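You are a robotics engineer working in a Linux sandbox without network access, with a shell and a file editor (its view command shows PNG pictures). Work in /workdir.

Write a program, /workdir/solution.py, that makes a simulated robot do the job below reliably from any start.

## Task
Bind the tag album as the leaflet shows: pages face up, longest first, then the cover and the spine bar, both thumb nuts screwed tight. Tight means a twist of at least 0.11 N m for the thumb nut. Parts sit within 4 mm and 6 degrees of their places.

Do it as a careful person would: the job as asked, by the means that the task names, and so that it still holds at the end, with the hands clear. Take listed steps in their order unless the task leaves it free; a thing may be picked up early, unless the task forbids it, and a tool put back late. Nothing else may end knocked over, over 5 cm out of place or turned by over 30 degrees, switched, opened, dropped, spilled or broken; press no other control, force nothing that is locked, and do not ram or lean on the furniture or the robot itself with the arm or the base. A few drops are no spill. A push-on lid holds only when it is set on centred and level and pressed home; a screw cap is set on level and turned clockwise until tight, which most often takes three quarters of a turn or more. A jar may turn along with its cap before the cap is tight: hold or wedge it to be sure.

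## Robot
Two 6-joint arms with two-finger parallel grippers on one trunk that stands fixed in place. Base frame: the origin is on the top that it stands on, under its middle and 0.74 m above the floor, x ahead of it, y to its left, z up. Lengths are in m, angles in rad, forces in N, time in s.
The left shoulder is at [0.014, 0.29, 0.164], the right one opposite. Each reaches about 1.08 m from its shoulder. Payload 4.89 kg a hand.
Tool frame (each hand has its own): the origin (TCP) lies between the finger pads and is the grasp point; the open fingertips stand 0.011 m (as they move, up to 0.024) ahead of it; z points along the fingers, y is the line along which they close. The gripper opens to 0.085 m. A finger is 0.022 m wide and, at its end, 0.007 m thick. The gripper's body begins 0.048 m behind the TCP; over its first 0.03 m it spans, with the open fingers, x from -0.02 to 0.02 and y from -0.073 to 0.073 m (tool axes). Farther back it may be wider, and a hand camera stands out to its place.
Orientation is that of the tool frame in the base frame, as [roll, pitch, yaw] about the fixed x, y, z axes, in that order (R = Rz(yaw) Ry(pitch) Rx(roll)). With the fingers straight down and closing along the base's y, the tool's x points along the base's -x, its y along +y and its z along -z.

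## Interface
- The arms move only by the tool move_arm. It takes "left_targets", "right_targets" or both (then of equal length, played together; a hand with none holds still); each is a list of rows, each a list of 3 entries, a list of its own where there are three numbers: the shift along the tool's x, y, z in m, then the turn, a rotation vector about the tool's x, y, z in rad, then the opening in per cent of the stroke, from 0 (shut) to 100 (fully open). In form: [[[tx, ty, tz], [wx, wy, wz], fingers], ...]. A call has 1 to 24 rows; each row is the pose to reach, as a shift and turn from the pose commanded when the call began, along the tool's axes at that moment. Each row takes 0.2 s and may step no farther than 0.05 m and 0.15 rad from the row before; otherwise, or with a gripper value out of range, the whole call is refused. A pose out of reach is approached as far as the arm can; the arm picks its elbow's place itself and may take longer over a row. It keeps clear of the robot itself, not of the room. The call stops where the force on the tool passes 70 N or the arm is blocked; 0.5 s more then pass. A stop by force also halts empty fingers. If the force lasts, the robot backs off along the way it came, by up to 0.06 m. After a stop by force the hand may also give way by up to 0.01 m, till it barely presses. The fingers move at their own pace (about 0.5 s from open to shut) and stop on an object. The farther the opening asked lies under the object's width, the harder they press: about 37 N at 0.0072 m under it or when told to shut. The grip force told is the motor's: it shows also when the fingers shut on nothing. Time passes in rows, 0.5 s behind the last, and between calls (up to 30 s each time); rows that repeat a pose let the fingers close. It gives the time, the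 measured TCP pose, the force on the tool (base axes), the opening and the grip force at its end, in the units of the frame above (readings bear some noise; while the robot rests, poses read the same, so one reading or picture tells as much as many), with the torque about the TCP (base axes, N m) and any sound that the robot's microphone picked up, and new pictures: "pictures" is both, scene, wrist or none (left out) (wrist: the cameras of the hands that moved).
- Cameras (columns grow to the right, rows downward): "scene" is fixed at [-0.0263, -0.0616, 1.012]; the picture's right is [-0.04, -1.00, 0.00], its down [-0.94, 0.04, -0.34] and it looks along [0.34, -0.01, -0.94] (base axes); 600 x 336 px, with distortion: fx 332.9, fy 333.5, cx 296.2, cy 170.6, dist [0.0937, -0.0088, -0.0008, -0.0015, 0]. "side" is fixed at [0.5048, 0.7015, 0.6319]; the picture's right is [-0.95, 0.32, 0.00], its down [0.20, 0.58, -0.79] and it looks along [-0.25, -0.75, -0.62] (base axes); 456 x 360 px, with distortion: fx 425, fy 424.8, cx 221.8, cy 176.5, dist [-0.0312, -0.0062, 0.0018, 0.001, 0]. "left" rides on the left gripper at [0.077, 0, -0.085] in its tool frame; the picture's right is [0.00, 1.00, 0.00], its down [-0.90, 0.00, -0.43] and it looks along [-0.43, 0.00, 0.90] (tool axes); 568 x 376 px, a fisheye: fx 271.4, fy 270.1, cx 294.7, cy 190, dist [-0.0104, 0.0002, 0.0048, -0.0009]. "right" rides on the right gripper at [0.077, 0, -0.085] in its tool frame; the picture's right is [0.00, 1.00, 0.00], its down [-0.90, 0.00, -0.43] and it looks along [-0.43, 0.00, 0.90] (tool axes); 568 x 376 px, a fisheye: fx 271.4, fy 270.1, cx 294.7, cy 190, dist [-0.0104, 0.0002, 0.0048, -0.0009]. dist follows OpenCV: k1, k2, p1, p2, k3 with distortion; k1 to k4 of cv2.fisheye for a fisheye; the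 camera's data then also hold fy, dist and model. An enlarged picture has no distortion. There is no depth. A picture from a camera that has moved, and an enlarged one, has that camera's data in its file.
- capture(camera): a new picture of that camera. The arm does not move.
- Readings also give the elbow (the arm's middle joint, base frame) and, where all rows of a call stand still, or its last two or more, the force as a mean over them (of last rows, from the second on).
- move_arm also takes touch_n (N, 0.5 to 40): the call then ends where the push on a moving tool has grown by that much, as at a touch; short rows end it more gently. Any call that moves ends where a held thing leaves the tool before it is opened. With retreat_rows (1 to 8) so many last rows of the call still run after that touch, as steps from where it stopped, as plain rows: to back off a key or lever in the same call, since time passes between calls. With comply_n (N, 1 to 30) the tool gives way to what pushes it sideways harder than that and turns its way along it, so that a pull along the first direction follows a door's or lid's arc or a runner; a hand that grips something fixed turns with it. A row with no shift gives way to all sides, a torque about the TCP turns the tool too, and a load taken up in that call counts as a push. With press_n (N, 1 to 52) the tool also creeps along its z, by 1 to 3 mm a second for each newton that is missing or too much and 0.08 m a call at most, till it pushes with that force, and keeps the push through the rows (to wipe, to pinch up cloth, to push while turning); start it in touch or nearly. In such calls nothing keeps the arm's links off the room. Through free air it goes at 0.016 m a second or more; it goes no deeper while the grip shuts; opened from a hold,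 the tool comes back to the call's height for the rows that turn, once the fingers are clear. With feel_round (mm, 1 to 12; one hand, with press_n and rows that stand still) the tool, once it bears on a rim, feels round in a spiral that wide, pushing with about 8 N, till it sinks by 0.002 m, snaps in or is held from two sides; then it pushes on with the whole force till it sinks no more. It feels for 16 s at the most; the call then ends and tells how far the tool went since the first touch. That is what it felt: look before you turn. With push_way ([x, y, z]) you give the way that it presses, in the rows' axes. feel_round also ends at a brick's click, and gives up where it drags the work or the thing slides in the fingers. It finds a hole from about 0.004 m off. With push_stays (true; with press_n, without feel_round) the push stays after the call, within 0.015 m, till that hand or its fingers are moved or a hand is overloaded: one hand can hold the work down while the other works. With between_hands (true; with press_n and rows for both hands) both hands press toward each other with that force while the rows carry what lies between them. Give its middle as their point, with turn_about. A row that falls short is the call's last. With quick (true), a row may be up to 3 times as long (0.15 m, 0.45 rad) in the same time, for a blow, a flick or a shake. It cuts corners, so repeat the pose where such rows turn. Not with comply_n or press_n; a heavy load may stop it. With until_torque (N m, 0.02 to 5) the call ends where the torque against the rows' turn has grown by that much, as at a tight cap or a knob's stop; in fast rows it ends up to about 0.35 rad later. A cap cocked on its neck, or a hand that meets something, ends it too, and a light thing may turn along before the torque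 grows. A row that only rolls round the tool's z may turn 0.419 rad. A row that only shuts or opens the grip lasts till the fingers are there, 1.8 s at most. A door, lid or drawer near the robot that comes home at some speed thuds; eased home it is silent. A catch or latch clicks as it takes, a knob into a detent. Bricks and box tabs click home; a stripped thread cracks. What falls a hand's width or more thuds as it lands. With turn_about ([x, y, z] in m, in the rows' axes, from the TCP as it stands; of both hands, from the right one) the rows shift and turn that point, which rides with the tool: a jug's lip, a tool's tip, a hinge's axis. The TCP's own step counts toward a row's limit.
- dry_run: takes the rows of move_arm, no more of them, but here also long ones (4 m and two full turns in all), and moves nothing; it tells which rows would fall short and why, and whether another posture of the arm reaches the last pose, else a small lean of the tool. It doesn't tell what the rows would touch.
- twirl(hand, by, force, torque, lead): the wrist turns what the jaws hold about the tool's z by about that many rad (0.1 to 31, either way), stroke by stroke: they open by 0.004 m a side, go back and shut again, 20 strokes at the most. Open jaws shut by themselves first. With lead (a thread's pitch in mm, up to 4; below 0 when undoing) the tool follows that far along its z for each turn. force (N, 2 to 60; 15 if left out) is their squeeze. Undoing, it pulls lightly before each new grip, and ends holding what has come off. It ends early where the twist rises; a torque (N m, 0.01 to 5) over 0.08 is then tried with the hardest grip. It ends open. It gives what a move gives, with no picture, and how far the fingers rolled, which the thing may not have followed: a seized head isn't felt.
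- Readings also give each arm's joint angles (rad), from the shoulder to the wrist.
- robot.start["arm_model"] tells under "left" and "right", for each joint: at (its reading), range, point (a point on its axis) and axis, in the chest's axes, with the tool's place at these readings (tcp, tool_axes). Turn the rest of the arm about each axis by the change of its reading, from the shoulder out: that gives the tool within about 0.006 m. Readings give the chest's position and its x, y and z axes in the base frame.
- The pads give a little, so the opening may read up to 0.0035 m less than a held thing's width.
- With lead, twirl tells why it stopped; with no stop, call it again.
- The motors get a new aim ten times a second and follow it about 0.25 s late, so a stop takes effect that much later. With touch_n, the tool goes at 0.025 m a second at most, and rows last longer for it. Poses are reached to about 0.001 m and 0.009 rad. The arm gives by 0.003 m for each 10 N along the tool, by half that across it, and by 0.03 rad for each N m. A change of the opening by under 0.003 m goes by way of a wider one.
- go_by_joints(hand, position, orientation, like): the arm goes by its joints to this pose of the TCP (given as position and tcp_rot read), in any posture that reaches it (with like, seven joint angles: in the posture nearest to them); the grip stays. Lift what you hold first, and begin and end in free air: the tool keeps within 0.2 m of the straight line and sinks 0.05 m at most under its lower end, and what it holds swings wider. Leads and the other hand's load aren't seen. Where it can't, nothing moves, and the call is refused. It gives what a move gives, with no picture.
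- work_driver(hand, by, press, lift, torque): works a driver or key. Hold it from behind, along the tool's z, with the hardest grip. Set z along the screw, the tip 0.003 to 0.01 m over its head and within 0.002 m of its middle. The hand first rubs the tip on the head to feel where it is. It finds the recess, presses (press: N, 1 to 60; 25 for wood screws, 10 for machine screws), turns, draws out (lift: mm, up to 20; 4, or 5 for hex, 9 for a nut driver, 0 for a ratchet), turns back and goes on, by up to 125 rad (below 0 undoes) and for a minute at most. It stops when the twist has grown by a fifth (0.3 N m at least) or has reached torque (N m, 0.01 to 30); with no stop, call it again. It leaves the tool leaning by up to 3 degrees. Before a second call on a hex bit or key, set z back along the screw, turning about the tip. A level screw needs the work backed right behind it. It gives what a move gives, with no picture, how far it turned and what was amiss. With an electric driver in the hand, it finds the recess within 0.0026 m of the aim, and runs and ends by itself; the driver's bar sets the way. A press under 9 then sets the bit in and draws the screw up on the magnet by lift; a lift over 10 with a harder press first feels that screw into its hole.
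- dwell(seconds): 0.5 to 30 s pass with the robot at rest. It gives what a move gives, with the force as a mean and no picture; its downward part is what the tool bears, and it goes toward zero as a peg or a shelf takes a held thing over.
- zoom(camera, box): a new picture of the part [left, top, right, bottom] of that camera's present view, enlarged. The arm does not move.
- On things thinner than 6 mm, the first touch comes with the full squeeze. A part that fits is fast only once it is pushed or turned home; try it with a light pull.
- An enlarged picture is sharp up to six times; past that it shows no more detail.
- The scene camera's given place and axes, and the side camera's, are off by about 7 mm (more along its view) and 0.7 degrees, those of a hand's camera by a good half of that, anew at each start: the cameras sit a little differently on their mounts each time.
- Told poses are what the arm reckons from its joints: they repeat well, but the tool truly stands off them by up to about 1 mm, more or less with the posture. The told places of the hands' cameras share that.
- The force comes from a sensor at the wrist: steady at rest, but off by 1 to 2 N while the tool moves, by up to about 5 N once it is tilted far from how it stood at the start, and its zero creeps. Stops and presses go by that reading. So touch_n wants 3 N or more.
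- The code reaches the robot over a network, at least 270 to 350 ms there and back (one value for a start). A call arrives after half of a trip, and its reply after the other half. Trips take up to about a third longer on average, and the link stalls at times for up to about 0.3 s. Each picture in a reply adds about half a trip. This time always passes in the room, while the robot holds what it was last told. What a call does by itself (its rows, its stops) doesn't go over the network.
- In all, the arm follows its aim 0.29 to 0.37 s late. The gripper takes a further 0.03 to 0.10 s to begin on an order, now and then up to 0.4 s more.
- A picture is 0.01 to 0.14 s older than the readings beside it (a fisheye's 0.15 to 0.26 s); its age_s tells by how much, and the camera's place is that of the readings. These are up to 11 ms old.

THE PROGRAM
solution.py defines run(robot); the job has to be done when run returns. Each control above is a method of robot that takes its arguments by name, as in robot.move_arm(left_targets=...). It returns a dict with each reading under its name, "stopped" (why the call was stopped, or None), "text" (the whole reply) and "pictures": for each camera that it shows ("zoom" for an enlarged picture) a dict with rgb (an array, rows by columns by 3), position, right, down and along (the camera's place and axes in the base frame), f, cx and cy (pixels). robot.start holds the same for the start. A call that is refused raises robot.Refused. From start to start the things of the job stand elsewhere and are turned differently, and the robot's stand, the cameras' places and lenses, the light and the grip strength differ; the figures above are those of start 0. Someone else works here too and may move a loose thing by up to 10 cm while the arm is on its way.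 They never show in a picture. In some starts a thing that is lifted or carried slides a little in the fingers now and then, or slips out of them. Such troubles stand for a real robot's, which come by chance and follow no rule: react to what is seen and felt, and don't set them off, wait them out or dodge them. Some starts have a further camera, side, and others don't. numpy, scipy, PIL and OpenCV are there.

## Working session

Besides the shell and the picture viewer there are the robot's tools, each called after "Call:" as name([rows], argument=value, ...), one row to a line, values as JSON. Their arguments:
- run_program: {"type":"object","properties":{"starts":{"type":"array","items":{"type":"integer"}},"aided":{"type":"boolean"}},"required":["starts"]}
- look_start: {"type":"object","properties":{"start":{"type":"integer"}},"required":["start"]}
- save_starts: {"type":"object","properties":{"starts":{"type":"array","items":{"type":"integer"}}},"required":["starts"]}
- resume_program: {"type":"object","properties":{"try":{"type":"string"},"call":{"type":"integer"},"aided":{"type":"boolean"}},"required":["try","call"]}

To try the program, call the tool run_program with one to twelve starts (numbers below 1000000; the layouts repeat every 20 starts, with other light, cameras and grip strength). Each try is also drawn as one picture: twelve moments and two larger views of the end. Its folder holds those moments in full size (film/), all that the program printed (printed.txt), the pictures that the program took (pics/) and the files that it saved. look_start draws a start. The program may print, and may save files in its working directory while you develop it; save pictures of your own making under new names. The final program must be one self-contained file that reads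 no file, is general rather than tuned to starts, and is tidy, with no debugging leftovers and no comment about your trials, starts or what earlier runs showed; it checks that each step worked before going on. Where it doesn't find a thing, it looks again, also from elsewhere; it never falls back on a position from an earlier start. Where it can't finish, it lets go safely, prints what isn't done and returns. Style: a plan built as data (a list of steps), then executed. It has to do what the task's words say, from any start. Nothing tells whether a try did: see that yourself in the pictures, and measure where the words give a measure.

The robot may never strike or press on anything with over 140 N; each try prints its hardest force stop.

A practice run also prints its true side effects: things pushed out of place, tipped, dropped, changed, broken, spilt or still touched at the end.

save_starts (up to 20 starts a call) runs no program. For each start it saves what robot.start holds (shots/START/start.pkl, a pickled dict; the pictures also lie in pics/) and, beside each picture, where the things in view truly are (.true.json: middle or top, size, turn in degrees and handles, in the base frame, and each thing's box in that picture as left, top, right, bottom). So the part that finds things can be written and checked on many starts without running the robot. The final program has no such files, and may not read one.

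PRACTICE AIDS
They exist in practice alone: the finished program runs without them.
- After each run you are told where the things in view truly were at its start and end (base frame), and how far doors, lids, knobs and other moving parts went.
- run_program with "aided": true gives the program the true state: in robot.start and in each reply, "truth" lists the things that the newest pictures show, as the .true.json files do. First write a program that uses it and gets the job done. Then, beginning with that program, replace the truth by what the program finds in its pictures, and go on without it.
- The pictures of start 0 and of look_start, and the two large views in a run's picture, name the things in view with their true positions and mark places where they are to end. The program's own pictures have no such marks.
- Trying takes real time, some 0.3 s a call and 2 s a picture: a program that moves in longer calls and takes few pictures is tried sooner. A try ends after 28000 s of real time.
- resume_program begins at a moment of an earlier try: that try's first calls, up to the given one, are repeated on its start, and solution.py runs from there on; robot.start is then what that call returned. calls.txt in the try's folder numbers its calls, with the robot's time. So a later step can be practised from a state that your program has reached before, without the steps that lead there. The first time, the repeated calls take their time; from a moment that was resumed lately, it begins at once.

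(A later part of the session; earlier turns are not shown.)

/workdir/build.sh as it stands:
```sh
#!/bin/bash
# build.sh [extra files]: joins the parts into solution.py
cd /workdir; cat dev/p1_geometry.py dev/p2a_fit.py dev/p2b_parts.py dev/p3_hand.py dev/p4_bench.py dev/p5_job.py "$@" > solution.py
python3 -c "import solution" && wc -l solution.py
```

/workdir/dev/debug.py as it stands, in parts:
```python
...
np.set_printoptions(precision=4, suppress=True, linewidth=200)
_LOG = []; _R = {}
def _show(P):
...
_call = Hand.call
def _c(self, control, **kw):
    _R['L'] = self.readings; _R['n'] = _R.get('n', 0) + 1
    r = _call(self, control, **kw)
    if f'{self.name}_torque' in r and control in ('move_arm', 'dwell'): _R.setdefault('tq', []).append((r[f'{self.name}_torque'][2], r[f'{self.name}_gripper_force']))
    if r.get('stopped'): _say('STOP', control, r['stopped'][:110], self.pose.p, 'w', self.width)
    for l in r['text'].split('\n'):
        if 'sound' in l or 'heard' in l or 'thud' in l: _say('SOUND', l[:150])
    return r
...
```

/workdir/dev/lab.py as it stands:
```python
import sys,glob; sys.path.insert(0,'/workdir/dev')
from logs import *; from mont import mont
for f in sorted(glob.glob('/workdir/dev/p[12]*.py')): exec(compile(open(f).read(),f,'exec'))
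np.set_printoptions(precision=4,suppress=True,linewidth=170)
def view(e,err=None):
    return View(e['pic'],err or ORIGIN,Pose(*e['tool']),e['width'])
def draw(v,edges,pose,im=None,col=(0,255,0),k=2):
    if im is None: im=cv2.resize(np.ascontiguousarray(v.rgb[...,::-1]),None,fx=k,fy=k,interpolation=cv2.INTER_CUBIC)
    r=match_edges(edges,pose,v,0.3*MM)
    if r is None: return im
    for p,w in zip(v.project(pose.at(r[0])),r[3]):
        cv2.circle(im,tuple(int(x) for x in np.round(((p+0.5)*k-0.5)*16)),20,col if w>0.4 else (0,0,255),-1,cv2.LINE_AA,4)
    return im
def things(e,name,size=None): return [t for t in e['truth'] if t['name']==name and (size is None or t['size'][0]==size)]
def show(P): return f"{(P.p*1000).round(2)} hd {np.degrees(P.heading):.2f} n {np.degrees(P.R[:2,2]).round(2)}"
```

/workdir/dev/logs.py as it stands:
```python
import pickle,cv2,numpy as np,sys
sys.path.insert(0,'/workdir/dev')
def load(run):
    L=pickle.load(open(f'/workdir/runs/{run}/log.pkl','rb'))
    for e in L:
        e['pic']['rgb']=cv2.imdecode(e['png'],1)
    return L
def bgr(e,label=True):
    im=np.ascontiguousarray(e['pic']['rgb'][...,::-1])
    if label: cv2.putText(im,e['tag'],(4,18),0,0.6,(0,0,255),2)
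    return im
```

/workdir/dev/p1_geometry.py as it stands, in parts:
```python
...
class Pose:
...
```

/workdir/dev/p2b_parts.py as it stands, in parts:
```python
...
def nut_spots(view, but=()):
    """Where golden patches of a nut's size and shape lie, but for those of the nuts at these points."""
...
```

```bash
cd /workdir && cat > /tmp/t1.py <<'E'
exec(open('dev/lab.py').read())
import pickle
for s in (1,6,10):
    L=pickle.load(open(f'/tmp/012_start{s}.pkl','rb'))
    print(s,len(L))
    spots=[]
    for e in L[:25]:
        if 'survey' in e['tag']:
            e['pic']['rgb']=cv2.imdecode(e['png'],1)
            v=view(e,Pose(*e['err']))
            sp=nut_spots(v)
            print(e['tag'],[ (p*1000).round().tolist() for p in sp], [t['centre'] for t in things(e,'thumb nut')])
E
python3 /tmp/t1.py
```

```text
1 105
7 carry_out/survey/sweep [[161.0, -107.0, 7.0], [134.0, -35.0, 7.0], [329.0, -3.0, 7.0], [359.0, -161.0, 55.0]] [[0.134, -0.035, 0.007], [0.161, -0.108, 0.007]]
8 carry_out/survey/sweep [[161.0, -107.0, 7.0], [133.0, -34.0, 7.0], [247.0, 193.0, 10.0]] [[0.134, -0.035, 0.007], [0.161, -0.108, 0.007]]
9 carry_out/survey/sweep [[160.0, -105.0, 7.0], [601.0, -31.0, 7.0], [308.0, 161.0, 16.0]] [[0.134, -0.035, 0.007], [0.161, -0.108, 0.007]]
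10 carry_out/survey/sweep [[133.0, -31.0, 7.0], [651.0, 96.0, 7.0], [245.0, 189.0, 7.0], [271.0, 281.0, 55.0]] [[0.134, -0.035, 0.007], [0.161, -0.108, 0.007]]
12 survey/g/measure_back [] [[0.134, -0.035, 0.007], [0.161, -0.108, 0.007]]
6 160
7 carry_out/survey/sweep [[187.0, -11.0, 7.0], [585.0, -391.0, 25.0]] [[0.156, 0.169, 0.007], [0.185, -0.011, 0.01]]
8 carry_out/survey/sweep [[185.0, -11.0, 7.0], [157.0, 168.0, 7.0]] [[0.156, 0.169, 0.007], [0.185, -0.011, 0.01]]
9 carry_out/survey/sweep [[156.0, 169.0, 7.0], [273.0, 260.0, 55.0]] [[0.156, 0.169, 0.007], [0.185, -0.011, 0.01]]
10 carry_out/survey/sweep [[184.0, -12.0, 7.0], [615.0, 84.0, 7.0], [650.0, 99.0, 7.0]] [[0.156, 0.169, 0.007], [0.185, -0.011, 0.01]]
12 survey/g/measure_back [] [[0.156, 0.169, 0.007], [0.185, -0.011, 0.01]]
10 100
7 carry_out/survey/sweep [[328.0, -1.0, 7.0], [360.0, -160.0, 55.0]] [[0.444, 0.225, 0.015], [0.182, 0.174, 0.009]]
8 carry_out/survey/sweep [[426.0, 14.0, 7.0], [308.0, 24.0, 55.0], [181.0, 174.0, 7.0]] [[0.444, 0.225, 0.015], [0.182, 0.174, 0.009]]
9 carry_out/survey/sweep [[602.0, -28.0, 7.0], [181.0, 174.0, 7.0], [429.0, 226.0, 44.0], [305.0, 162.0, 7.0], [446.0, 226.0, 7.0]] [[0.444, 0.225, 0.015], [0.182, 0.174, 0.009]]
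10 carry_out/survey/sweep [[429.0, 246.0, 46.0], [654.0, 98.0, 7.0], [446.0, 223.0, 7.0], [271.0, 281.0, 55.0]] [[0.444, 0.225, 0.015], [0.182, 0.174, 0.009]]
11 carry_out/survey/sweep [[655.0, 94.0, 7.0], [182.0, 172.0, 7.0], [422.0, 258.0, 55.0], [448.0, 223.0, 7.0], [237.0, 348.0, 7.0]] [[0.444, 0.225, 0.015], [0.182, 0.174, 0.009]]
12 carry_out/survey/sweep [[181.0, 174.0, 7.0], [420.0, 237.0, 55.0], [435.0, 230.0, 28.0], [447.0, 225.0, 7.0]] [[0.444, 0.225, 0.015], [0.182, 0.174, 0.009]]
13 carry_out/survey/sweep [[181.0, 174.0, 7.0], [446.0, 227.0, 7.0]] [[0.444, 0.225, 0.015], [0.182, 0.174, 0.009]]
14 carry_out/survey/sweep [[611.0, -193.0, 7.0], [563.0, -70.0, 7.0], [418.0, 150.0, 43.0], [180.0, 173.0, 7.0]] [[0.444, 0.225, 0.015], [0.182, 0.174, 0.009]]
15 carry_out/survey/sweep [[239.0, -230.0, 41.0], [182.0, 173.0, 7.0], [617.0, 189.0, 7.0], [437.0, 214.0, 55.0], [444.0, 228.0, 7.0]] [[0.444, 0.225, 0.015], [0.182, 0.174, 0.009]]
16 carry_out/survey/sweep [] [[0.444, 0.225, 0.015], [0.182, 0.174, 0.009]]
17 carry_out/survey/sweep [[347.0, -97.0, 55.0]] [[0.444, 0.225, 0.015], [0.182, 0.174, 0.009]]
19 survey/g/measure_back [[378.0, 126.0, 7.0]] [[0.444, 0.225, 0.015], [0.182, 0.174, 0.009]]
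```

```bash
cd /workdir && python3 - <<'E'
s=open('dev/debug.py').read()
s=s.replace('''    r = _call(self, control, **kw)
''','''    if self.readings.get('clock', 0) > _CAP: raise RuntimeError('time cap')
    r = _call(self, control, **kw)
''')
s=s.replace("_LOG = []; _R = {}","_LOG = []; _R = {}; _CAP = 1300")
open('dev/debug.py','w').write(s)
E
./build.sh dev/debug.py
```

```text
1632 solution.py
```

Call:
run_program(starts=[0,1,6,9,10,15,16,17], aided=true)

```text
start 0: the program ran to its end; ended at 164 s after 343 calls; force stops 0; side effects: none; picture: runs/016_start0/film.png
truly, at the start (base frame, m): album page middle [0.205, -0.17, 0.019], turned -90.0 degrees; album page middle [0.305, 0.26, 0.019], turned -90.0 degrees; album page middle [0.405, -0.17, 0.019], turned -90.0 degrees; album page middle [0.205, 0.26, 0.019], turned -90.0 degrees; album page middle [0.305, -0.17, 0.019], turned -90.0 degrees; album page middle [0.405, 0.26, 0.019], turned -90.0 degrees; album cover middle [0.39, 0.045, 0.019], turned -90.0 degrees; spine bar middle [0.195, 0.095, 0.019], turned 0.0 degrees; thumb nut middle [0.057, 0.08, 0.007], turned 95.0 degrees; thumb nut middle [0.221, -0.05, 0.015], turned 7.0 degrees; tag album leaflet middle [0.57, 0.045, 0.133], turned -90.0 degrees; orange paper pad middle [0.585, -0.47, 0.013], turned -89.0 degrees; green paper pad middle [0.585, -0.3, 0.008], turned -89.0 degrees; white paper pad middle [0.585, 0.39, 0.015], turned -91.0 degrees; tag album board middle [0.305, 0.045, 0.009], turned -90.0 degrees; album back middle [0.275, 0.045, 0.031], turned -90.0 degrees
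truly, at the end (base frame, m): album page middle [0.205, -0.17, 0.019], turned -90.0 degrees; album page middle [0.305, 0.26, 0.019], turned -90.0 degrees; album page middle [0.405, -0.17, 0.019], turned -90.0 degrees; album page middle [0.205, 0.26, 0.019], turned -90.0 degrees; album page middle [0.305, -0.17, 0.019], turned -90.0 degrees; album page middle [0.405, 0.26, 0.019], turned -90.0 degrees; album cover middle [0.39, 0.045, 0.019], turned -90.0 degrees; spine bar middle [0.195, 0.095, 0.019], turned 0.0 degrees; thumb nut middle [0.057, 0.08, 0.007], turned 95.0 degrees; thumb nut middle [0.221, -0.05, 0.015], turned 7.0 degrees; green paper pad middle [0.585, -0.3, 0.008], turned -89.0 degrees; tag album leaflet middle [0.567, 0.045, 0.133], turned -90.0 degrees; tag album board middle [0.305, 0.045, 0.009], turned -90.0 degrees; album back middle [0.275, 0.045, 0.031], turned -90.0 degrees; orange paper pad middle [0.585, -0.47, 0.013], turned -89.0 degrees
 None
   [43s #204] choose: tried 3 None
   [43s #207] choose: tried 3 None
   [43s #209] choose: tried 2 None
   [43s #212] choose: tried 3 None
   [43s #215] choose: tried 3 None
   [43s #218] choose: tried 3 None
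trouble (find the parts): not all parts are to be found
   [43s #220] choose: tried 2 None
   [43s #223] choose: tried 3 None
   [43s #226] choose: tried 3 None
   [43s #229] choose: tried 3 None
   [43s #232] choose: tried 3 None
   [43s #235] choose: tried 3 None
   [43s #238] choose: tried 3 None
   [43s #240] choose: tried 2 None
   [43s #243] choose: tried 3 None
   [43s #246] choose: tried 3 None
   [43s #249] choose: tried 3 None
trouble (find the parts): not all parts are to be found
   [43s #251] choose: tried 2 None
   [43s #254] choose: tried 3 None
   [43s #257] choose: tried 3 None
   [43s #260] choose: tried 3 None
   [43s #263] choose: tried 3 None
   [43s #266] choose: tried 3 None
   [43s #269] choose: tried 3 None
   [43s #271] choose: tried 2 None
   [43s #274] choose: tried 3 None
   [43s #277] choose: tried 3 None
   [43s #280] choose: tried 3 None
trouble (find the parts): not all parts are to be found
   [43s #282] choose: tried 2 None
   [43s #285] choose: tried 3 None
   [43s #288] choose: tried 3 None
   [43s #291] choose: tried 3 None
   [43s #294] choose: tried 3 None
   [43s #297] choose: tried 3 None
   [43s #300] choose: tried 3 None
   [43s #302] choose: tried 2 None
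   [43s #305] choose: tried 3 None
   [43s #308] choose: tried 3 None
   [43s #311] choose: tried 3 None
trouble (find the parts): not all parts are to be found
   [43s #313] choose: tried 2 None
   [43s #316] choose: tried 3 None
   [43s #319] choose: tried 3 None
   [43s #322] choose: tried 3 None
   [43s #325] choose: tried 3 None
   [43s #328] choose: tried 3 None
   [43s #331] choose: tried 3 None
   [43s #333] choose: tried 2 None
   [43s #336] choose: tried 3 None
   [43s #339] choose: tried 3 None
   [43s #342] choose: tried 3 None
trouble (find the parts): not all parts are to be found
NOT DONE: find the parts; measure the back with the right hand; calibrate the left hand's camera; measure the back with the left hand; put page 1 on the posts; put page 2 on the posts; put page 3 on the posts; put page 4 on the posts; put page 5 on the posts; put page 6 on the posts; put the cover on; put the spine bar on; screw the first nut tight; screw the second nut tight; check the first nut again; take the hand away
done: let go
done: take the hand away

start 1: the program ran to its end; ended at 859 s after 380 calls; force stops 0; side effects: none; picture: runs/016_start1/film.png
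truly, at the start (base frame, m): album page middle [0.255, -0.12, 0.019], turned -90.0 degrees; album page middle [0.355, 0.31, 0.019], turned -90.0 degrees; album page middle [0.455, -0.12, 0.019], turned -90.0 degrees; album page middle [0.255, 0.31, 0.019], turned -90.0 degrees; album page middle [0.355, -0.12, 0.019], turned -90.0 degrees; album page middle [0.455, 0.31, 0.019], turned -90.0 degrees; album cover middle [0.44, 0.095, 0.019], turned -90.0 degrees; spine bar middle [0.245, 0.145, 0.019], turned 0.0 degrees; thumb nut middle [0.134, -0.035, 0.007], turned 129.0 degrees; thumb nut middle [0.161, -0.108, 0.007], turned -83.0 degrees; tag album leaflet middle [0.62, 0.095, 0.133], turned -90.0 degrees; green paper pad middle [0.635, -0.25, 0.008], turned -90.0 degrees; orange paper pad middle [0.635, -0.42, 0.013], turned -89.0 degrees; white paper pad middle [0.635, 0.44, 0.015], turned -91.0 degrees; tag album board middle [0.355, 0.095, 0.009], turned -90.0 degrees; album back middle [0.325, 0.095, 0.031], turned -90.0 degrees
truly, at the end (base frame, m): album page middle [0.325, 0.1, 0.016], turned -90.0 degrees; album page middle [0.325, 0.105, 0.02], turned -90.0 degrees; album page middle [0.325, 0.11, 0.024], turned -91.0 degrees; album page middle [0.326, 0.114, 0.028], turned -90.0 degrees; album page middle [0.325, 0.12, 0.032], turned -90.0 degrees; album page middle [0.326, 0.124, 0.036], turned -90.0 degrees; album cover middle [0.326, 0.13, 0.04], turned -91.0 degrees; spine bar middle [0.326, 0.167, 0.044], turned -90.0 degrees; thumb nut middle [0.308, 0.168, 0.053], turned -166.0 degrees; thumb nut middle [0.343, 0.167, 0.053], turned -75.0 degrees; green paper pad middle [0.635, -0.25, 0.008], turned -90.0 degrees; tag album board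 middle [0.355, 0.095, 0.009], turned -90.0 degrees; album back middle [0.325, 0.095, 0.031], turned -90.0 degrees; tag album leaflet middle [0.62, 0.095, 0.133], turned -90.0 degrees; orange paper pad middle [0.635, -0.42, 0.013], turned -89.0 degrees
 [623s #321] pic70 nut [133.9 -35.6   7.9] hd -0.0 tilt 0.6 sup 0.80 err [-0.1 -0.6  0.9] true yaw 129.0 tilt 0
   [631s #325] grip tcp [134.  -36.   28.6] hd -0.2 tilt 179.6 w 0.018 F 25.8 held [-0.2 -0.5 20.7] hd -0.2 tilt 179.4
   [636s #328] carry tcp [307.6 168.2  93.8] hd 89.7 tilt 179.8
   [636s #329] pic71 nut [306.9 168.3  73.3] hd 89.9 tilt 1.1 sup 0.83 err [-0.1  0.3  0.3] true yaw -141.0 tilt 1
   [641s #331] STOP move_arm stopped in row 6 (left hand): the force on the tool changed by as much as was asked; the commanded pose now li [0.3079 0.1678 0.0788] w 0.018
   [642s #332] let_go tcp [307.9 167.7  78.7] hd 89.7 tilt 179.8 held [ 0.1 -0.8 20.5] hd -0.2 tilt 178.8
   [645s #335] view_album back [325.1 168.   14.3] hd 89.7 tilt 0.0 sup 0.83
   [645s #336] pic73 nut [307.3 167.9  57.4] hd 89.7 tilt 0.9 sup 0.87 err [-0.7 -0.1 -0.6] true yaw -141.0 tilt 0
   [645s #336] check_post [307.3 167.9  57.4] hd 89.7 tilt 0.9
   [658s #341] view_album back [325.1 168.   14.6] hd 89.7 tilt 0.0 sup 0.87
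   [658s #341] change_hands right
   [658s #342] pic75 nut [306.6 168.   58. ] hd 89.7 tilt 1.2 sup 0.91 err [-1.4 -0.   0. ] true yaw -141.0 tilt 0
   [732s #345] twirl None rolled 19.024 strokes 7 tcp [306.  167.9  75.7] hd 79.5 tilt 179.2
   [732s #346] pic76 nut [305.7 168.4  56. ] hd 89.7 tilt 1.1 sup 0.84 err [-1.3  0.4  1. ] true yaw -150.0 tilt 0
   [812s #348] STOP twirl the twist at the wrist rose to the torque asked for [0.3064 0.1685 0.073 ] w 0.0272
   [812s #348] twirl None rolled 18.186 strokes 8 tcp [306.4 168.5  73. ] hd 131.4 tilt 179.2
   [812s #349] pic77 nut [306.4 168.   53.7] hd 89.7 tilt 1.4 sup 0.81 err [-0.6 -0.   0.7] true yaw -159.0 tilt 0
   [832s #362] wrench 0.160 readings [(0.05, 0.2), (0.05, 25.7), (0.18, 25.3), (0.14, 25.6), (0.1, 25.7), (0.21, 25.8), (0.23, 26.0), (0.14, 25.4), (0.11, 26.1), (0.05, 0.1)]
done: screw the second nut tight
   [834s #365] view_album back [325.1 168.   14.6] hd 89.7 tilt 0.0 sup 0.81
   [834s #366] pic79 nut [343.3 166.8  51.5] hd 89.5 tilt 7.9 sup 0.78 err [ 0.3 -0.2 -1.5] true yaw -70.0 tilt 0
   [834s #366] check_post [343.3 166.8  51.5] hd 89.5 tilt 7.9
   [834s #367] pic80 nut [342.6 167.6  52.8] hd 89.7 tilt 1.4 sup 0.79 err [-0.4  0.6 -0.2] true yaw -70.0 tilt 0
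   [854s #378] wrench 0.170 readings [(0.05, 0.0), (0.04, 0.0), (0.04, 0.0), (0.04, 0.0), (0.04, 25.8), (0.21, 25.5), (0.15, 25.1), (0.1, 25.7), (0.27, 26.2), (0.03, 0.0)]
done: check the first nut again
done: take the hand away

start 6: the program ran to its end; ended at 1305 s after 529 calls; force stops 0; side effects: none; picture: runs/016_start6/film.png
truly, at the start (base frame, m): album page middle [0.255, -0.12, 0.019], turned -90.0 degrees; album page middle [0.355, 0.31, 0.019], turned -90.0 degrees; album page middle [0.455, -0.12, 0.019], turned -90.0 degrees; album page middle [0.255, 0.31, 0.019], turned -90.0 degrees; album page middle [0.355, -0.12, 0.019], turned -90.0 degrees; album page middle [0.455, 0.31, 0.019], turned -90.0 degrees; album cover middle [0.44, 0.095, 0.019], turned -90.0 degrees; spine bar middle [0.245, 0.145, 0.019], turned 0.0 degrees; thumb nut middle [0.156, 0.169, 0.007], turned -85.0 degrees; thumb nut middle [0.185, -0.011, 0.01], turned -40.0 degrees; green paper pad middle [0.635, -0.25, 0.008], turned -90.0 degrees; tag album leaflet middle [0.62, 0.095, 0.133], turned -90.0 degrees; orange paper pad middle [0.635, -0.42, 0.013], turned -89.0 degrees; tag album board middle [0.355, 0.095, 0.009], turned -90.0 degrees; white paper pad middle [0.635, 0.44, 0.015], turned -91.0 degrees; album back middle [0.325, 0.095, 0.031], turned -90.0 degrees
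truly, at the end (base frame, m): album page middle [0.337, 0.101, 0.019], turned -98.0 degrees; album page middle [0.338, 0.105, 0.023], turned -98.0 degrees; album page middle [0.338, 0.11, 0.027], turned -98.0 degrees; album page middle [0.339, 0.115, 0.031], turned -98.0 degrees; album page middle [0.339, 0.12, 0.035], turned -98.0 degrees; album page middle [0.34, 0.125, 0.039], turned -98.0 degrees; album cover middle [0.341, 0.13, 0.044], turned -98.0 degrees; spine bar middle [0.345, 0.167, 0.049], turned -98.0 degrees; thumb nut middle [0.156, 0.169, 0.007], turned -85.0 degrees; thumb nut middle [0.364, 0.165, 0.058], turned -60.0 degrees; album back middle [0.336, 0.096, 0.034], turned -98.0 degrees; tag album board middle [0.355, 0.094, 0.009], turned -90.0 degrees; tag album leaflet middle [0.62, 0.095, 0.133], turned -90.0 degrees; white paper pad middle [0.635, 0.44, 0.015], turned -91.0 degrees
 2.6 sup 0.79 err [-0.1 -1.1 -0.9] true yaw -60.0 tilt 2
   [1236s #513] STOP twirl the twist at the wrist rose to the torque asked for [0.3622 0.1642 0.077 ] w 0.0266
   [1236s #513] twirl None rolled 0.0 strokes 2 tcp [362.2 164.2  77. ] hd -98.3 tilt 179.5
   [1236s #514] pic123 nut [362.5 163.7  57. ] hd 83.8 tilt 2.5 sup 0.79 err [-0.5 -1.3 -1. ] true yaw -60.0 tilt 2
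   [1262s #516] STOP twirl the twist at the wrist rose to the torque asked for [0.3626 0.1643 0.0773] w 0.0278
   [1262s #516] twirl None rolled 0.0 strokes 2 tcp [362.6 164.3  77.3] hd -98.5 tilt 179.6
trouble (screw the first nut tight): the nut does not get tight
   [1270s #520] view_album back [344.6 166.1  12.9] hd 83.8 tilt 0.0 sup 0.71
   [1272s #522] view_album back [344.5 166.3  12.9] hd 83.8 tilt 0.0 sup 0.71
   [1272s #523] pic126 nut [362.5 163.7  56.4] hd 83.8 tilt 1.9 sup 0.82 err [-0.5 -1.3 -1.6] true yaw -60.0 tilt 2
   [1272s #523] check_post [362.5 163.7  56.4] hd 83.8 tilt 1.9
   [1272s #524] pic127 nut [362.5 163.7  56.5] hd 83.8 tilt 1.9 sup 0.82 err [-0.5 -1.3 -1.5] true yaw -60.0 tilt 2
   [1298s #527] STOP twirl the twist at the wrist rose to the torque asked for [0.3634 0.1638 0.077 ] w 0.0281
   [1298s #527] twirl None rolled 0.0 strokes 2 tcp [363.4 163.8  77. ] hd -96.8 tilt 179.8
   [1298s #528] pic128 nut [363.6 163.4  57.4] hd 83.8 tilt 2.6 sup 0.78 err [-0.4 -1.6 -0.6] true yaw -60.0 tilt 2
Traceback (most recent call last):
  File "solution.py", line 1630, in run
    try: _run(robot)
         ~~~~^^^^^^^
  File "solution.py", line 1545, in run
    if not carry_out(job, title, step, arguments):
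           ~~~~~~~~~^^^^^^^^^^^^^^^^^^^^^^^^^^^^^
  File "solution.py", line 1534, in carry_out
    step(job, *arguments)
    ~~~~^^^^^^^^^^^^^^^^^
  File "solution.py", line 1473, in fasten
    hand.twirl(min(2 * np.pi * max(nut.p[2] - seat, 0) / PITCH + 8, 22), SNUG - 0.01, PITCH)
    ~~~~~~~~~~^^^^^^^^^^^^^^^^^^^^^^^^^^^^^^^^^^^^^^^^^^^^^^^^^^^^^^^^^^^^^^^^^^^^^^^^^^^^^^
  File "solution.py", line 1601, in g
    r = f(self, *a, **k)
  File "solution.py", line 765, in twirl
    self.call("twirl", hand=self.name, by=angle, force=15, torque=torque, lead=pitch / MM)
    ~~~~~~~~~^^^^^^^^^^^^^^^^^^^^^^^^^^^^^^^^^^^^^^^^^^^^^^^^^^^^^^^^^^^^^^^^^^^^^^^^^^^^^
  File "solution.py", line 1562, in _c
    if self.readings.get('clock', 0) > _CAP: raise RuntimeError('time cap')
                                             ^^^^^^^^^^^^^^^^^^^^^^^^^^^^^^
RuntimeError: time cap

start 9: the program ran to its end; ended at 152 s after 338 calls; force stops 0; side effects: none; picture: runs/016_start9/film.png
truly, at the start (base frame, m): album page middle [0.205, -0.17, 0.019], turned -90.0 degrees; album page middle [0.305, 0.26, 0.019], turned -90.0 degrees; album page middle [0.405, -0.17, 0.019], turned -90.0 degrees; album page middle [0.205, 0.26, 0.019], turned -90.0 degrees; album page middle [0.305, -0.17, 0.019], turned -90.0 degrees; album page middle [0.405, 0.26, 0.019], turned -90.0 degrees; album cover middle [0.39, 0.045, 0.019], turned -90.0 degrees; spine bar middle [0.195, 0.095, 0.019], turned 0.0 degrees; thumb nut middle [0.248, 0.166, 0.015], turned -37.0 degrees; thumb nut middle [0.089, 0.009, 0.007], turned -154.0 degrees; tag album leaflet middle [0.572, 0.029, 0.133], turned -90.0 degrees; green paper pad middle [0.585, -0.3, 0.008], turned -89.0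 degrees; orange paper pad middle [0.585, -0.47, 0.013], turned -89.0 degrees; white paper pad middle [0.585, 0.39, 0.015], turned -91.0 degrees; tag album board middle [0.305, 0.045, 0.009], turned -90.0 degrees; album back middle [0.275, 0.045, 0.031], turned -90.0 degrees
truly, at the end (base frame, m): album page middle [0.205, -0.17, 0.019], turned -90.0 degrees; album page middle [0.305, 0.26, 0.019], turned -90.0 degrees; album page middle [0.405, -0.17, 0.019], turned -90.0 degrees; album page middle [0.205, 0.26, 0.019], turned -90.0 degrees; album page middle [0.305, -0.17, 0.019], turned -90.0 degrees; album page middle [0.405, 0.26, 0.019], turned -90.0 degrees; album cover middle [0.39, 0.045, 0.019], turned -90.0 degrees; spine bar middle [0.195, 0.095, 0.019], turned 0.0 degrees; thumb nut middle [0.248, 0.166, 0.015], turned -37.0 degrees; thumb nut middle [0.089, 0.009, 0.007], turned -154.0 degrees; tag album leaflet middle [0.572, 0.029, 0.133], turned -90.0 degrees; green paper pad middle [0.585, -0.3, 0.008], turned -89.0 degrees; tag album board middle [0.305, 0.045, 0.009], turned -90.0 degrees; album back middle [0.275, 0.045, 0.031], turned -90.0 degrees; orange paper pad middle [0.585, -0.47, 0.013], turned -89.0 degrees
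 None
   [36s #199] choose: tried 3 None
   [36s #202] choose: tried 3 None
   [36s #204] choose: tried 2 None
   [36s #207] choose: tried 3 None
   [36s #210] choose: tried 3 None
   [36s #213] choose: tried 3 None
trouble (find the parts): not all parts are to be found
   [36s #215] choose: tried 2 None
   [36s #218] choose: tried 3 None
   [36s #221] choose: tried 3 None
   [36s #224] choose: tried 3 None
   [36s #227] choose: tried 3 None
   [36s #230] choose: tried 3 None
   [36s #233] choose: tried 3 None
   [36s #235] choose: tried 2 None
   [36s #238] choose: tried 3 None
   [36s #241] choose: tried 3 None
   [36s #244] choose: tried 3 None
trouble (find the parts): not all parts are to be found
   [36s #246] choose: tried 2 None
   [36s #249] choose: tried 3 None
   [36s #252] choose: tried 3 None
   [36s #255] choose: tried 3 None
   [36s #258] choose: tried 3 None
   [36s #261] choose: tried 3 None
   [36s #264] choose: tried 3 None
   [36s #266] choose: tried 2 None
   [36s #269] choose: tried 3 None
   [36s #272] choose: tried 3 None
   [36s #275] choose: tried 3 None
trouble (find the parts): not all parts are to be found
   [36s #277] choose: tried 2 None
   [36s #280] choose: tried 3 None
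   [36s #283] choose: tried 3 None
   [36s #286] choose: tried 3 None
   [36s #289] choose: tried 3 None
   [36s #292] choose: tried 3 None
   [36s #295] choose: tried 3 None
   [36s #297] choose: tried 2 None
   [36s #300] choose: tried 3 None
   [36s #303] choose: tried 3 None
   [36s #306] choose: tried 3 None
trouble (find the parts): not all parts are to be found
   [36s #308] choose: tried 2 None
   [36s #311] choose: tried 3 None
   [36s #314] choose: tried 3 None
   [36s #317] choose: tried 3 None
   [36s #320] choose: tried 3 None
   [36s #323] choose: tried 3 None
   [36s #326] choose: tried 3 None
   [36s #328] choose: tried 2 None
   [36s #331] choose: tried 3 None
   [36s #334] choose: tried 3 None
   [36s #337] choose: tried 3 None
trouble (find the parts): not all parts are to be found
NOT DONE: find the parts; measure the back with the right hand; calibrate the left hand's camera; measure the back with the left hand; put page 1 on the posts; put page 2 on the posts; put page 3 on the posts; put page 4 on the posts; put page 5 on the posts; put page 6 on the posts; put the cover on; put the spine bar on; screw the first nut tight; screw the second nut tight; check the first nut again; take the hand away
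done: let go
done: take the hand away

start 10: the program ran to its end; ended at 808 s after 358 calls; force stops 0; side effects: none; picture: runs/016_start10/film.png
truly, at the start (base frame, m): album page middle [0.255, -0.12, 0.019], turned -90.0 degrees; album page middle [0.355, 0.31, 0.019], turned -90.0 degrees; album page middle [0.455, -0.12, 0.019], turned -90.0 degrees; album page middle [0.255, 0.31, 0.019], turned -90.0 degrees; album page middle [0.355, -0.12, 0.019], turned -90.0 degrees; album page middle [0.455, 0.31, 0.019], turned -90.0 degrees; album cover middle [0.44, 0.095, 0.019], turned -90.0 degrees; spine bar middle [0.245, 0.145, 0.019], turned 0.0 degrees; thumb nut middle [0.444, 0.225, 0.015], turned -48.0 degrees; thumb nut middle [0.182, 0.174, 0.009], turned -95.0 degrees; green paper pad middle [0.635, -0.25, 0.008], turned -90.0 degrees; tag album leaflet middle [0.62, 0.095, 0.133], turned -90.0 degrees; orange paper pad middle [0.635, -0.42, 0.013], turned -89.0 degrees; tag album board middle [0.355, 0.095, 0.009], turned -90.0 degrees; album back middle [0.325, 0.095, 0.031], turned -90.0 degrees; white paper pad middle [0.635, 0.44, 0.015], turned -91.0 degrees
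truly, at the end (base frame, m): album page middle [0.324, 0.101, 0.016], turned -90.0 degrees; album page middle [0.325, 0.106, 0.02], turned -90.0 degrees; album page middle [0.324, 0.111, 0.024], turned -90.0 degrees; album page middle [0.325, 0.116, 0.028], turned -90.0 degrees; album page middle [0.325, 0.121, 0.032], turned -90.0 degrees; album page middle [0.325, 0.126, 0.036], turned -90.0 degrees; album cover middle [0.324, 0.131, 0.04], turned -90.0 degrees; spine bar middle [0.324, 0.169, 0.044], turned -90.0 degrees; thumb nut middle [0.343, 0.169, 0.053], turned -71.0 degrees; thumb nut middle [0.307, 0.169, 0.053], turned 171.0 degrees; green paper pad middle [0.635, -0.25, 0.008], turned -90.0 degrees; tag album board middle [0.355, 0.095, 0.009], turned -90.0 degrees; album back middle [0.324, 0.096, 0.031], turned -90.0 degrees; tag album leaflet middle [0.62, 0.095, 0.133], turned -90.0 degrees; orange paper pad middle [0.635, -0.42, 0.013], turned -89.0 degrees
pic69 nut [ 354.3 -125.6   14.8] hd -0.0 tilt 0.9 sup 0.71 err [ 0.3  0.4 -0.2] true yaw 160.0 tilt 0
   [587s #305] pic70 nut [ 354.3 -125.6   14.9] hd -0.0 tilt 0.6 sup 0.74 err [ 0.3  0.4 -0.1] true yaw 160.0 tilt 0
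   [595s #309] grip tcp [ 354.3 -126.    35.8] hd 60.0 tilt 179.8 w 0.0176 F 24.7 held [ 0.3 -0.2 20.9] hd 60.0 tilt 179.2
   [601s #312] carry tcp [306.9 168.7  93.2] hd 90.3 tilt 179.8
   [601s #313] pic71 nut [307.3 168.6  72.5] hd 30.3 tilt 1.4 sup 0.79 err [ 0.3  0.6 -0.5] true yaw -169.0 tilt 0
   [605s #315] STOP move_arm stopped in row 6 (right hand): the force on the tool changed by as much as was asked; the commanded pose now l [0.3071 0.1687 0.0782] w 0.0176
   [607s #316] let_go tcp [307.1 168.6  78.2] hd 90.3 tilt 179.9 held [-0.1  0.3 20.7] hd 60.0 tilt 178.5
   [609s #319] view_album back [325.5 168.8  13.5] hd 90.0 tilt 0.0 sup 0.79
   [609s #320] pic73 nut [307.4 169.   57.1] hd 90.0 tilt 1.0 sup 0.89 err [ 0.4  1.  -0.9] true yaw -169.0 tilt 0
   [609s #320] check_post [307.4 169.   57.1] hd 90.0 tilt 1.0
   [609s #321] pic74 nut [307.4 169.   57.2] hd 90.0 tilt 0.8 sup 0.90 err [ 0.4  1.  -0.8] true yaw -169.0 tilt 0
   [684s #324] twirl None rolled 19.024 strokes 7 tcp [306.5 168.7  74. ] hd 79.6 tilt 179.6
   [684s #325] pic75 nut [307.4 169.1  55.2] hd 90.0 tilt 1.2 sup 0.80 err [0.4 0.1 0.2] true yaw -176.0 tilt 0
   [762s #327] STOP twirl the twist at the wrist rose to the torque asked for [0.3063 0.168  0.0736] w 0.0276
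   [762s #327] twirl None rolled 18.326 strokes 8 tcp [306.3 168.   73.6] hd 111.1 tilt 179.2
   [762s #328] pic76 nut [306.7 168.8  52.7] hd 90.0 tilt 1.5 sup 0.73 err [-0.3  0.8 -0.3] true yaw -178.0 tilt 0
   [777s #337] wrench 0.170 readings [(0.01, 0.0), (0.01, 0.0), (0.02, 0.0), (0.01, 0.1), (0.01, 0.0), (-0.01, 24.8), (0.15, 24.8), (0.19, 24.8), (0.18, 25.1), (0.01, 0.2)]
done: screw the second nut tight
   [780s #340] view_album back [325.5 168.8  13.5] hd 90.0 tilt 0.0 sup 0.73
   [780s #341] pic78 nut [344.1 167.2  50.6] hd 89.8 tilt 7.6 sup 0.77 err [ 1.1 -0.8 -2.4] true yaw -66.0 tilt 0
   [780s #341] check_post [344.1 167.2  50.6] hd 89.8 tilt 7.6
   [780s #342] pic79 nut [343.7 168.1  51.8] hd 90.0 tilt 1.8 sup 0.77 err [ 0.7  0.1 -1.2] true yaw -66.0 tilt 0
   [803s #356] wrench 0.155 readings [(0.03, 0.0), (0.03, 24.5), (0.13, 24.6), (0.07, 24.6), (0.16, 25.4), (0.22, 24.9), (0.13, 24.6), (0.07, 24.6), (0.18, 25.0), (0.02, 0.0)]
done: check the first nut again
done: take the hand away

start 15: the program ran to its end; ended at 147 s after 338 calls; force stops 0; side effects: none; picture: runs/016_start15/film.png
truly, at the start (base frame, m): album page middle [0.205, -0.12, 0.019], turned -90.0 degrees; album page middle [0.305, 0.31, 0.019], turned -90.0 degrees; album page middle [0.405, -0.12, 0.019], turned -90.0 degrees; album page middle [0.205, 0.31, 0.019], turned -90.0 degrees; album page middle [0.305, -0.12, 0.019], turned -90.0 degrees; album page middle [0.405, 0.31, 0.019], turned -90.0 degrees; album cover middle [0.39, 0.095, 0.019], turned -90.0 degrees; spine bar middle [0.195, 0.145, 0.019], turned 0.0 degrees; thumb nut middle [0.131, 0.177, 0.009], turned -130.0 degrees; thumb nut middle [0.095, 0.105, 0.007], turned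 31.0 degrees; orange paper pad middle [0.585, -0.42, 0.013], turned -89.0 degrees; tag album leaflet middle [0.57, 0.095, 0.133], turned -90.0 degrees; green paper pad middle [0.585, -0.25, 0.008], turned -89.0 degrees; white paper pad middle [0.585, 0.44, 0.015], turned -91.0 degrees; blue paper pad middle [0.585, 0.61, 0.011], turned -91.0 degrees; tag album board middle [0.305, 0.095, 0.009], turned -90.0 degrees
truly, at the end (base frame, m): album page middle [0.205, -0.12, 0.019], turned -90.0 degrees; album page middle [0.305, 0.31, 0.019], turned -90.0 degrees; album page middle [0.405, -0.12, 0.019], turned -90.0 degrees; album page middle [0.205, 0.31, 0.019], turned -90.0 degrees; album page middle [0.305, -0.12, 0.019], turned -90.0 degrees; album page middle [0.405, 0.31, 0.019], turned -90.0 degrees; album cover middle [0.39, 0.095, 0.019], turned -90.0 degrees; spine bar middle [0.195, 0.145, 0.019], turned 0.0 degrees; thumb nut middle [0.131, 0.177, 0.009], turned -130.0 degrees; thumb nut middle [0.095, 0.105, 0.007], turned 31.0 degrees; green paper pad middle [0.585, -0.25, 0.008], turned -89.0 degrees; tag album leaflet middle [0.57, 0.095, 0.133], turned -90.0 degrees; orange paper pad middle [0.585, -0.42, 0.013], turned -89.0 degrees; tag album board middle [0.305, 0.095, 0.009], turned -90.0 degrees; album back middle [0.275, 0.095, 0.031], turned -90.0 degrees
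 None
   [37s #199] choose: tried 3 None
   [37s #202] choose: tried 3 None
   [37s #204] choose: tried 2 None
   [37s #207] choose: tried 3 None
   [37s #210] choose: tried 3 None
   [37s #213] choose: tried 3 None
trouble (find the parts): not all parts are to be found
   [37s #215] choose: tried 2 None
   [37s #218] choose: tried 3 None
   [37s #221] choose: tried 3 None
   [37s #224] choose: tried 3 None
   [37s #227] choose: tried 3 None
   [37s #230] choose: tried 3 None
   [37s #233] choose: tried 3 None
   [37s #235] choose: tried 2 None
   [37s #238] choose: tried 3 None
   [37s #241] choose: tried 3 None
   [37s #244] choose: tried 3 None
trouble (find the parts): not all parts are to be found
   [37s #246] choose: tried 2 None
   [37s #249] choose: tried 3 None
   [37s #252] choose: tried 3 None
   [37s #255] choose: tried 3 None
   [37s #258] choose: tried 3 None
   [37s #261] choose: tried 3 None
   [37s #264] choose: tried 3 None
   [37s #266] choose: tried 2 None
   [37s #269] choose: tried 3 None
   [37s #272] choose: tried 3 None
   [37s #275] choose: tried 3 None
trouble (find the parts): not all parts are to be found
   [37s #277] choose: tried 2 None
   [37s #280] choose: tried 3 None
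   [37s #283] choose: tried 3 None
   [37s #286] choose: tried 3 None
   [37s #289] choose: tried 3 None
   [37s #292] choose: tried 3 None
   [37s #295] choose: tried 3 None
   [37s #297] choose: tried 2 None
   [37s #300] choose: tried 3 None
   [37s #303] choose: tried 3 None
   [37s #306] choose: tried 3 None
trouble (find the parts): not all parts are to be found
   [37s #308] choose: tried 2 None
   [37s #311] choose: tried 3 None
   [37s #314] choose: tried 3 None
   [37s #317] choose: tried 3 None
   [37s #320] choose: tried 3 None
   [37s #323] choose: tried 3 None
   [37s #326] choose: tried 3 None
   [37s #328] choose: tried 2 None
   [37s #331] choose: tried 3 None
   [37s #334] choose: tried 3 None
   [37s #337] choose: tried 3 None
trouble (find the parts): not all parts are to be found
NOT DONE: find the parts; measure the back with the right hand; calibrate the left hand's camera; measure the back with the left hand; put page 1 on the posts; put page 2 on the posts; put page 3 on the posts; put page 4 on the posts; put page 5 on the posts; put page 6 on the posts; put the cover on; put the spine bar on; screw the first nut tight; screw the second nut tight; check the first nut again; take the hand away
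done: let go
done: take the hand away

start 16: the program ran to its end; ended at 134 s after 338 calls; force stops 0; side effects: none; picture: runs/016_start16/film.png
truly, at the start (base frame, m): album page middle [0.255, -0.12, 0.019], turned -90.0 degrees; album page middle [0.355, 0.31, 0.019], turned -90.0 degrees; album page middle [0.455, -0.12, 0.019], turned -90.0 degrees; album page middle [0.255, 0.31, 0.019], turned -90.0 degrees; album page middle [0.355, -0.12, 0.019], turned -90.0 degrees; album page middle [0.455, 0.31, 0.019], turned -90.0 degrees; album cover middle [0.44, 0.095, 0.019], turned -90.0 degrees; spine bar middle [0.245, 0.145, 0.019], turned 0.0 degrees; thumb nut middle [0.377, -0.215, 0.015], turned 97.0 degrees; thumb nut middle [0.199, 0.327, 0.015], turned 152.0 degrees; tag album leaflet middle [0.62, 0.095, 0.133], turned -90.0 degrees; orange paper pad middle [0.635, -0.42, 0.013], turned -89.0 degrees; green paper pad middle [0.635, -0.25, 0.008], turned -89.0 degrees; white paper pad middle [0.635, 0.44, 0.015], turned -91.0 degrees; tag album board middle [0.355, 0.095, 0.009], turned -90.0 degrees; album back middle [0.325, 0.095, 0.031], turned -90.0 degrees
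truly, at the end (base frame, m): album page middle [0.255, -0.12, 0.019], turned -90.0 degrees; album page middle [0.355, 0.31, 0.019], turned -90.0 degrees; album page middle [0.455, -0.12, 0.019], turned -90.0 degrees; album page middle [0.255, 0.31, 0.019], turned -90.0 degrees; album page middle [0.355, -0.12, 0.019], turned -90.0 degrees; album page middle [0.455, 0.31, 0.019], turned -90.0 degrees; album cover middle [0.44, 0.095, 0.019], turned -90.0 degrees; spine bar middle [0.245, 0.145, 0.019], turned 0.0 degrees; thumb nut middle [0.377, -0.215, 0.015], turned 97.0 degrees; thumb nut middle [0.199, 0.327, 0.015], turned 152.0 degrees; green paper pad middle [0.635, -0.25, 0.008], turned -89.0 degrees; tag album board middle [0.355, 0.095, 0.009], turned -90.0 degrees; album back middle [0.325, 0.095, 0.031], turned -90.0 degrees; tag album leaflet middle [0.62, 0.095, 0.133], turned -90.0 degrees; orange paper pad middle [0.635, -0.42, 0.013], turned -89.0 degrees
 None
   [35s #199] choose: tried 3 None
   [35s #202] choose: tried 3 None
   [35s #204] choose: tried 2 None
   [35s #207] choose: tried 3 None
   [35s #210] choose: tried 3 None
   [35s #213] choose: tried 3 None
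trouble (find the parts): not all parts are to be found
   [35s #215] choose: tried 2 None
   [35s #218] choose: tried 3 None
   [35s #221] choose: tried 3 None
   [35s #224] choose: tried 3 None
   [35s #227] choose: tried 3 None
   [35s #230] choose: tried 3 None
   [35s #233] choose: tried 3 None
   [35s #235] choose: tried 2 None
   [35s #238] choose: tried 3 None
   [35s #241] choose: tried 3 None
   [35s #244] choose: tried 3 None
trouble (find the parts): not all parts are to be found
   [35s #246] choose: tried 2 None
   [35s #249] choose: tried 3 None
   [35s #252] choose: tried 3 None
   [35s #255] choose: tried 3 None
   [35s #258] choose: tried 3 None
   [35s #261] choose: tried 3 None
   [35s #264] choose: tried 3 None
   [35s #266] choose: tried 2 None
   [35s #269] choose: tried 3 None
   [35s #272] choose: tried 3 None
   [35s #275] choose: tried 3 None
trouble (find the parts): not all parts are to be found
   [35s #277] choose: tried 2 None
   [35s #280] choose: tried 3 None
   [35s #283] choose: tried 3 None
   [35s #286] choose: tried 3 None
   [35s #289] choose: tried 3 None
   [35s #292] choose: tried 3 None
   [35s #295] choose: tried 3 None
   [35s #297] choose: tried 2 None
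   [35s #300] choose: tried 3 None
   [35s #303] choose: tried 3 None
   [35s #306] choose: tried 3 None
trouble (find the parts): not all parts are to be found
   [35s #308] choose: tried 2 None
   [35s #311] choose: tried 3 None
   [35s #314] choose: tried 3 None
   [35s #317] choose: tried 3 None
   [35s #320] choose: tried 3 None
   [35s #323] choose: tried 3 None
   [35s #326] choose: tried 3 None
   [35s #328] choose: tried 2 None
   [35s #331] choose: tried 3 None
   [35s #334] choose: tried 3 None
   [35s #337] choose: tried 3 None
trouble (find the parts): not all parts are to be found
NOT DONE: find the parts; measure the back with the right hand; calibrate the left hand's camera; measure the back with the left hand; put page 1 on the posts; put page 2 on the posts; put page 3 on the posts; put page 4 on the posts; put page 5 on the posts; put page 6 on the posts; put the cover on; put the spine bar on; screw the first nut tight; screw the second nut tight; check the first nut again; take the hand away
done: let go
done: take the hand away

start 17: the program ran to its end; ended at 880 s after 404 calls; force stops 0; side effects: none; picture: runs/016_start17/film.png
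truly, at the start (base frame, m): album page middle [0.255, -0.22, 0.019], turned -90.0 degrees; album page middle [0.355, 0.21, 0.019], turned -90.0 degrees; album page middle [0.455, -0.22, 0.019], turned -90.0 degrees; album page middle [0.255, 0.21, 0.019], turned -90.0 degrees; album page middle [0.355, -0.22, 0.019], turned -90.0 degrees; album page middle [0.455, 0.21, 0.019], turned -90.0 degrees; album cover middle [0.44, -0.005, 0.019], turned -90.0 degrees; spine bar middle [0.245, 0.045, 0.019], turned 0.0 degrees; thumb nut middle [0.096, -0.005, 0.007], turned -20.0 degrees; thumb nut middle [0.087, 0.062, 0.007], turned -108.0 degrees; tag album leaflet middle [0.62, -0.005, 0.133], turned -90.0 degrees; orange paper pad middle [0.635, -0.52, 0.013], turned -89.0 degrees; green paper pad middle [0.635, -0.35, 0.008], turned -90.0 degrees; tag album board middle [0.355, -0.005, 0.009], turned -90.0 degrees; album back middle [0.325, -0.005, 0.031], turned -90.0 degrees; white paper pad middle [0.635, 0.34, 0.015], turned -91.0 degrees
truly, at the end (base frame, m): album page middle [0.325, 0.0, 0.016], turned -90.0 degrees; album page middle [0.326, 0.005, 0.02], turned -90.0 degrees; album page middle [0.326, 0.01, 0.024], turned -90.0 degrees; album page middle [0.325, 0.015, 0.028], turned -90.0 degrees; album page middle [0.326, 0.02, 0.032], turned -90.0 degrees; album page middle [0.326, 0.025, 0.036], turned -90.0 degrees; album cover middle [0.326, 0.03, 0.04], turned -90.0 degrees; spine bar middle [0.326, 0.068, 0.044], turned 90.0 degrees; thumb nut middle [0.343, 0.068, 0.053], turned 52.0 degrees; thumb nut middle [0.307, 0.068, 0.053], turned 156.0 degrees; album back middle [0.325, -0.005, 0.031], turned -90.0 degrees; tag album board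 middle [0.355, -0.005, 0.009], turned -90.0 degrees; tag album leaflet middle [0.62, -0.005, 0.133], turned -90.0 degrees; green paper pad middle [0.635, -0.35, 0.008], turned -90.0 degrees
 pic77 nut [436.2  -4.3  14.6] hd 0.0 tilt 0.2 sup 0.77 err [-0.8 -0.3 -0.4] true yaw 177.0 tilt 0
   [664s #354] pic78 nut [436.3  -4.9  13.2] hd -0.0 tilt 0.2 sup 0.76 err [-0.7 -0.9 -1.8] true yaw 177.0 tilt 0
   [672s #358] grip tcp [436.6  -4.7  33.7] hd 74.3 tilt 179.9 w 0.0177 F 25.7 held [-0.2 -0.2 20.5] hd 74.3 tilt 179.7
   [676s #361] carry tcp [306.3  69.4  92.6] hd 89.5 tilt 179.8
   [676s #362] pic79 nut [305.2  70.1  74. ] hd 15.2 tilt 1.3 sup 0.84 err [-0.8  0.1  0. ] true yaw -167.0 tilt 0
   [680s #364] STOP move_arm stopped in row 6 (right hand): the force on the tool changed by as much as was asked; the commanded pose now l [0.307  0.0681 0.076 ] w 0.0177
   [682s #365] let_go tcp [307.   68.1  75.9] hd 89.5 tilt 179.8 held [ 0.7 -1.1 18.6] hd 74.3 tilt 178.9
   [684s #368] view_album back [324.2  68.9  13.5] hd 89.3 tilt 0.0 sup 0.84
   [684s #369] pic81 nut [306.2  69.3  57.4] hd 89.3 tilt 0.6 sup 0.95 err [-0.8  0.3 -0.6] true yaw -167.0 tilt 0
   [684s #369] check_post [306.2  69.3  57.4] hd 89.3 tilt 0.6
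   [684s #370] pic82 nut [306.1  69.4  57.4] hd 89.3 tilt 0.6 sup 0.95 err [-0.9  0.4 -0.6] true yaw -167.0 tilt 0
   [759s #373] twirl None rolled 19.024 strokes 7 tcp [306.6  68.7  73.7] hd 79.0 tilt 179.8
   [759s #374] pic83 nut [305.7  69.1  55.2] hd 89.3 tilt 1.1 sup 0.84 err [-0.3  0.1  0.2] true yaw -175.0 tilt 0
   [838s #376] STOP twirl the twist at the wrist rose to the torque asked for [0.3073 0.0682 0.0718] w 0.0271
   [838s #376] twirl None rolled 18.431 strokes 8 tcp [307.3  68.2  71.8] hd 111.0 tilt 179.7
   [838s #377] pic84 nut [306.9  68.   52.6] hd 89.3 tilt 1.4 sup 0.79 err [-1.1  0.  -0.4] true yaw 179.0 tilt 0
   [853s #386] wrench 0.220 readings [(-0.03, 0.1), (-0.03, 0.0), (-0.01, 0.1), (-0.03, 0.0), (-0.03, 0.1), (-0.04, 42.6), (0.13, 43.3), (0.19, 42.7), (0.28, 43.1), (-0.05, 0.0)]
done: screw the second nut tight
   [856s #389] view_album back [324.2  68.9  13.5] hd 89.3 tilt 0.0 sup 0.79
   [856s #390] pic86 nut [343.   67.6  52. ] hd 89.3 tilt 0.6 sup 0.79 err [ 0.  -0.4 -1. ] true yaw 69.0 tilt 0
   [856s #390] check_post [343.   67.6  52. ] hd 89.3 tilt 0.6
   [856s #391] pic87 nut [343.   67.7  52.1] hd 89.3 tilt 0.7 sup 0.80 err [-0.  -0.3 -0.9] true yaw 69.0 tilt 0
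   [875s #402] wrench 0.255 readings [(-0.01, 0.1), (-0.03, 0.0), (-0.02, 0.1), (-0.01, 0.2), (-0.03, 42.8), (0.05, 42.4), (0.13, 42.3), (0.24, 42.0), (0.27, 42.7), (-0.03, 0.1)]
done: check the first nut again
done: take the hand away
```

```bash
cd /workdir; head -20 runs/016_start0/printed.txt | cut -c1-200; sed -n 1,60p runs/016_start0/calls.txt | tr '\n' ';'; echo; ls runs/016_start0
```

```text
done: make room for one hand to work
   [43s #32] calib 6 [-0.67  3.85 -5.4 ] [ 0.18  0.04 -0.26] misfit 0.04
done: calibrate the right hand's camera
   [43s #34] choose: tried 2 None
   [43s #37] choose: tried 3 None
   [43s #40] choose: tried 3 None
   [43s #43] choose: tried 3 None
   [43s #46] choose: tried 3 None
   [43s #49] choose: tried 3 None
   [43s #52] choose: tried 3 None
   [43s #54] choose: tried 2 None
   [43s #57] choose: tried 3 None
   [43s #60] choose: tried 3 None
   [43s #63] choose: tried 3 None
trouble (find the parts): not all parts are to be found
   [43s #65] choose: tried 2 None
   [43s #68] choose: tried 3 None
   [43s #71] choose: tried 3 None
   [43s #74] choose: tried 3 None
   [43s #77] choose: tried 3 None
1 1.8 s move_arm;2 3.4 s move_arm;3 5.7 s move_arm;4 8.3 s move_arm;5 10.9 s move_arm;6 11.2 s dry_run;7 14.8 s move_arm;8 15.2 s capture;9 15.7 s zoom;10 16.8 s dry_run;11 18.4 s move_arm;12 18.7 s zoom;13 19.5 s dry_run;14 21.1 s move_arm;15 21.5 s zoom;16 22.2 s dry_run;17 23.4 s move_arm;18 25.2 s move_arm;19 25.5 s zoom;20 26.3 s dry_run;21 30.5 s move_arm;22 31.9 s move_arm;23 32.2 s zoom;24 33.0 s dry_run;25 34.2 s move_arm;26 37.8 s move_arm;27 39.1 s move_arm;28 39.5 s zoom;29 40.2 s dry_run;30 41.4 s move_arm;31 43.2 s move_arm;32 43.5 s zoom;33 44.3 s dry_run;34 44.7 s dry_run;35 45.1 s dry_run;36 45.5 s dry_run;37 45.8 s dry_run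;38 46.2 s dry_run;39 46.6 s dry_run;40 47.0 s dry_run;41 47.3 s dry_run;42 47.7 s dry_run;43 48.1 s dry_run;44 48.5 s dry_run;45 48.9 s dry_run;46 49.2 s dry_run;47 49.6 s dry_run;48 50.0 s dry_run;49 50.3 s dry_run;50 50.7 s dry_run;51 51.1 s dry_run;52 51.5 s dry_run;53 51.9 s dry_run;54 52.2 s dry_run;55 52.8 s dry_run;56 53.1 s dry_run;57 53.5 s dry_run;58 53.9 s dry_run;59 54.2 s dry_run;60 54.6 s dry_run;
calls.txt
film
film.png
log.pkl
pics
printed.txt
solution.py
```

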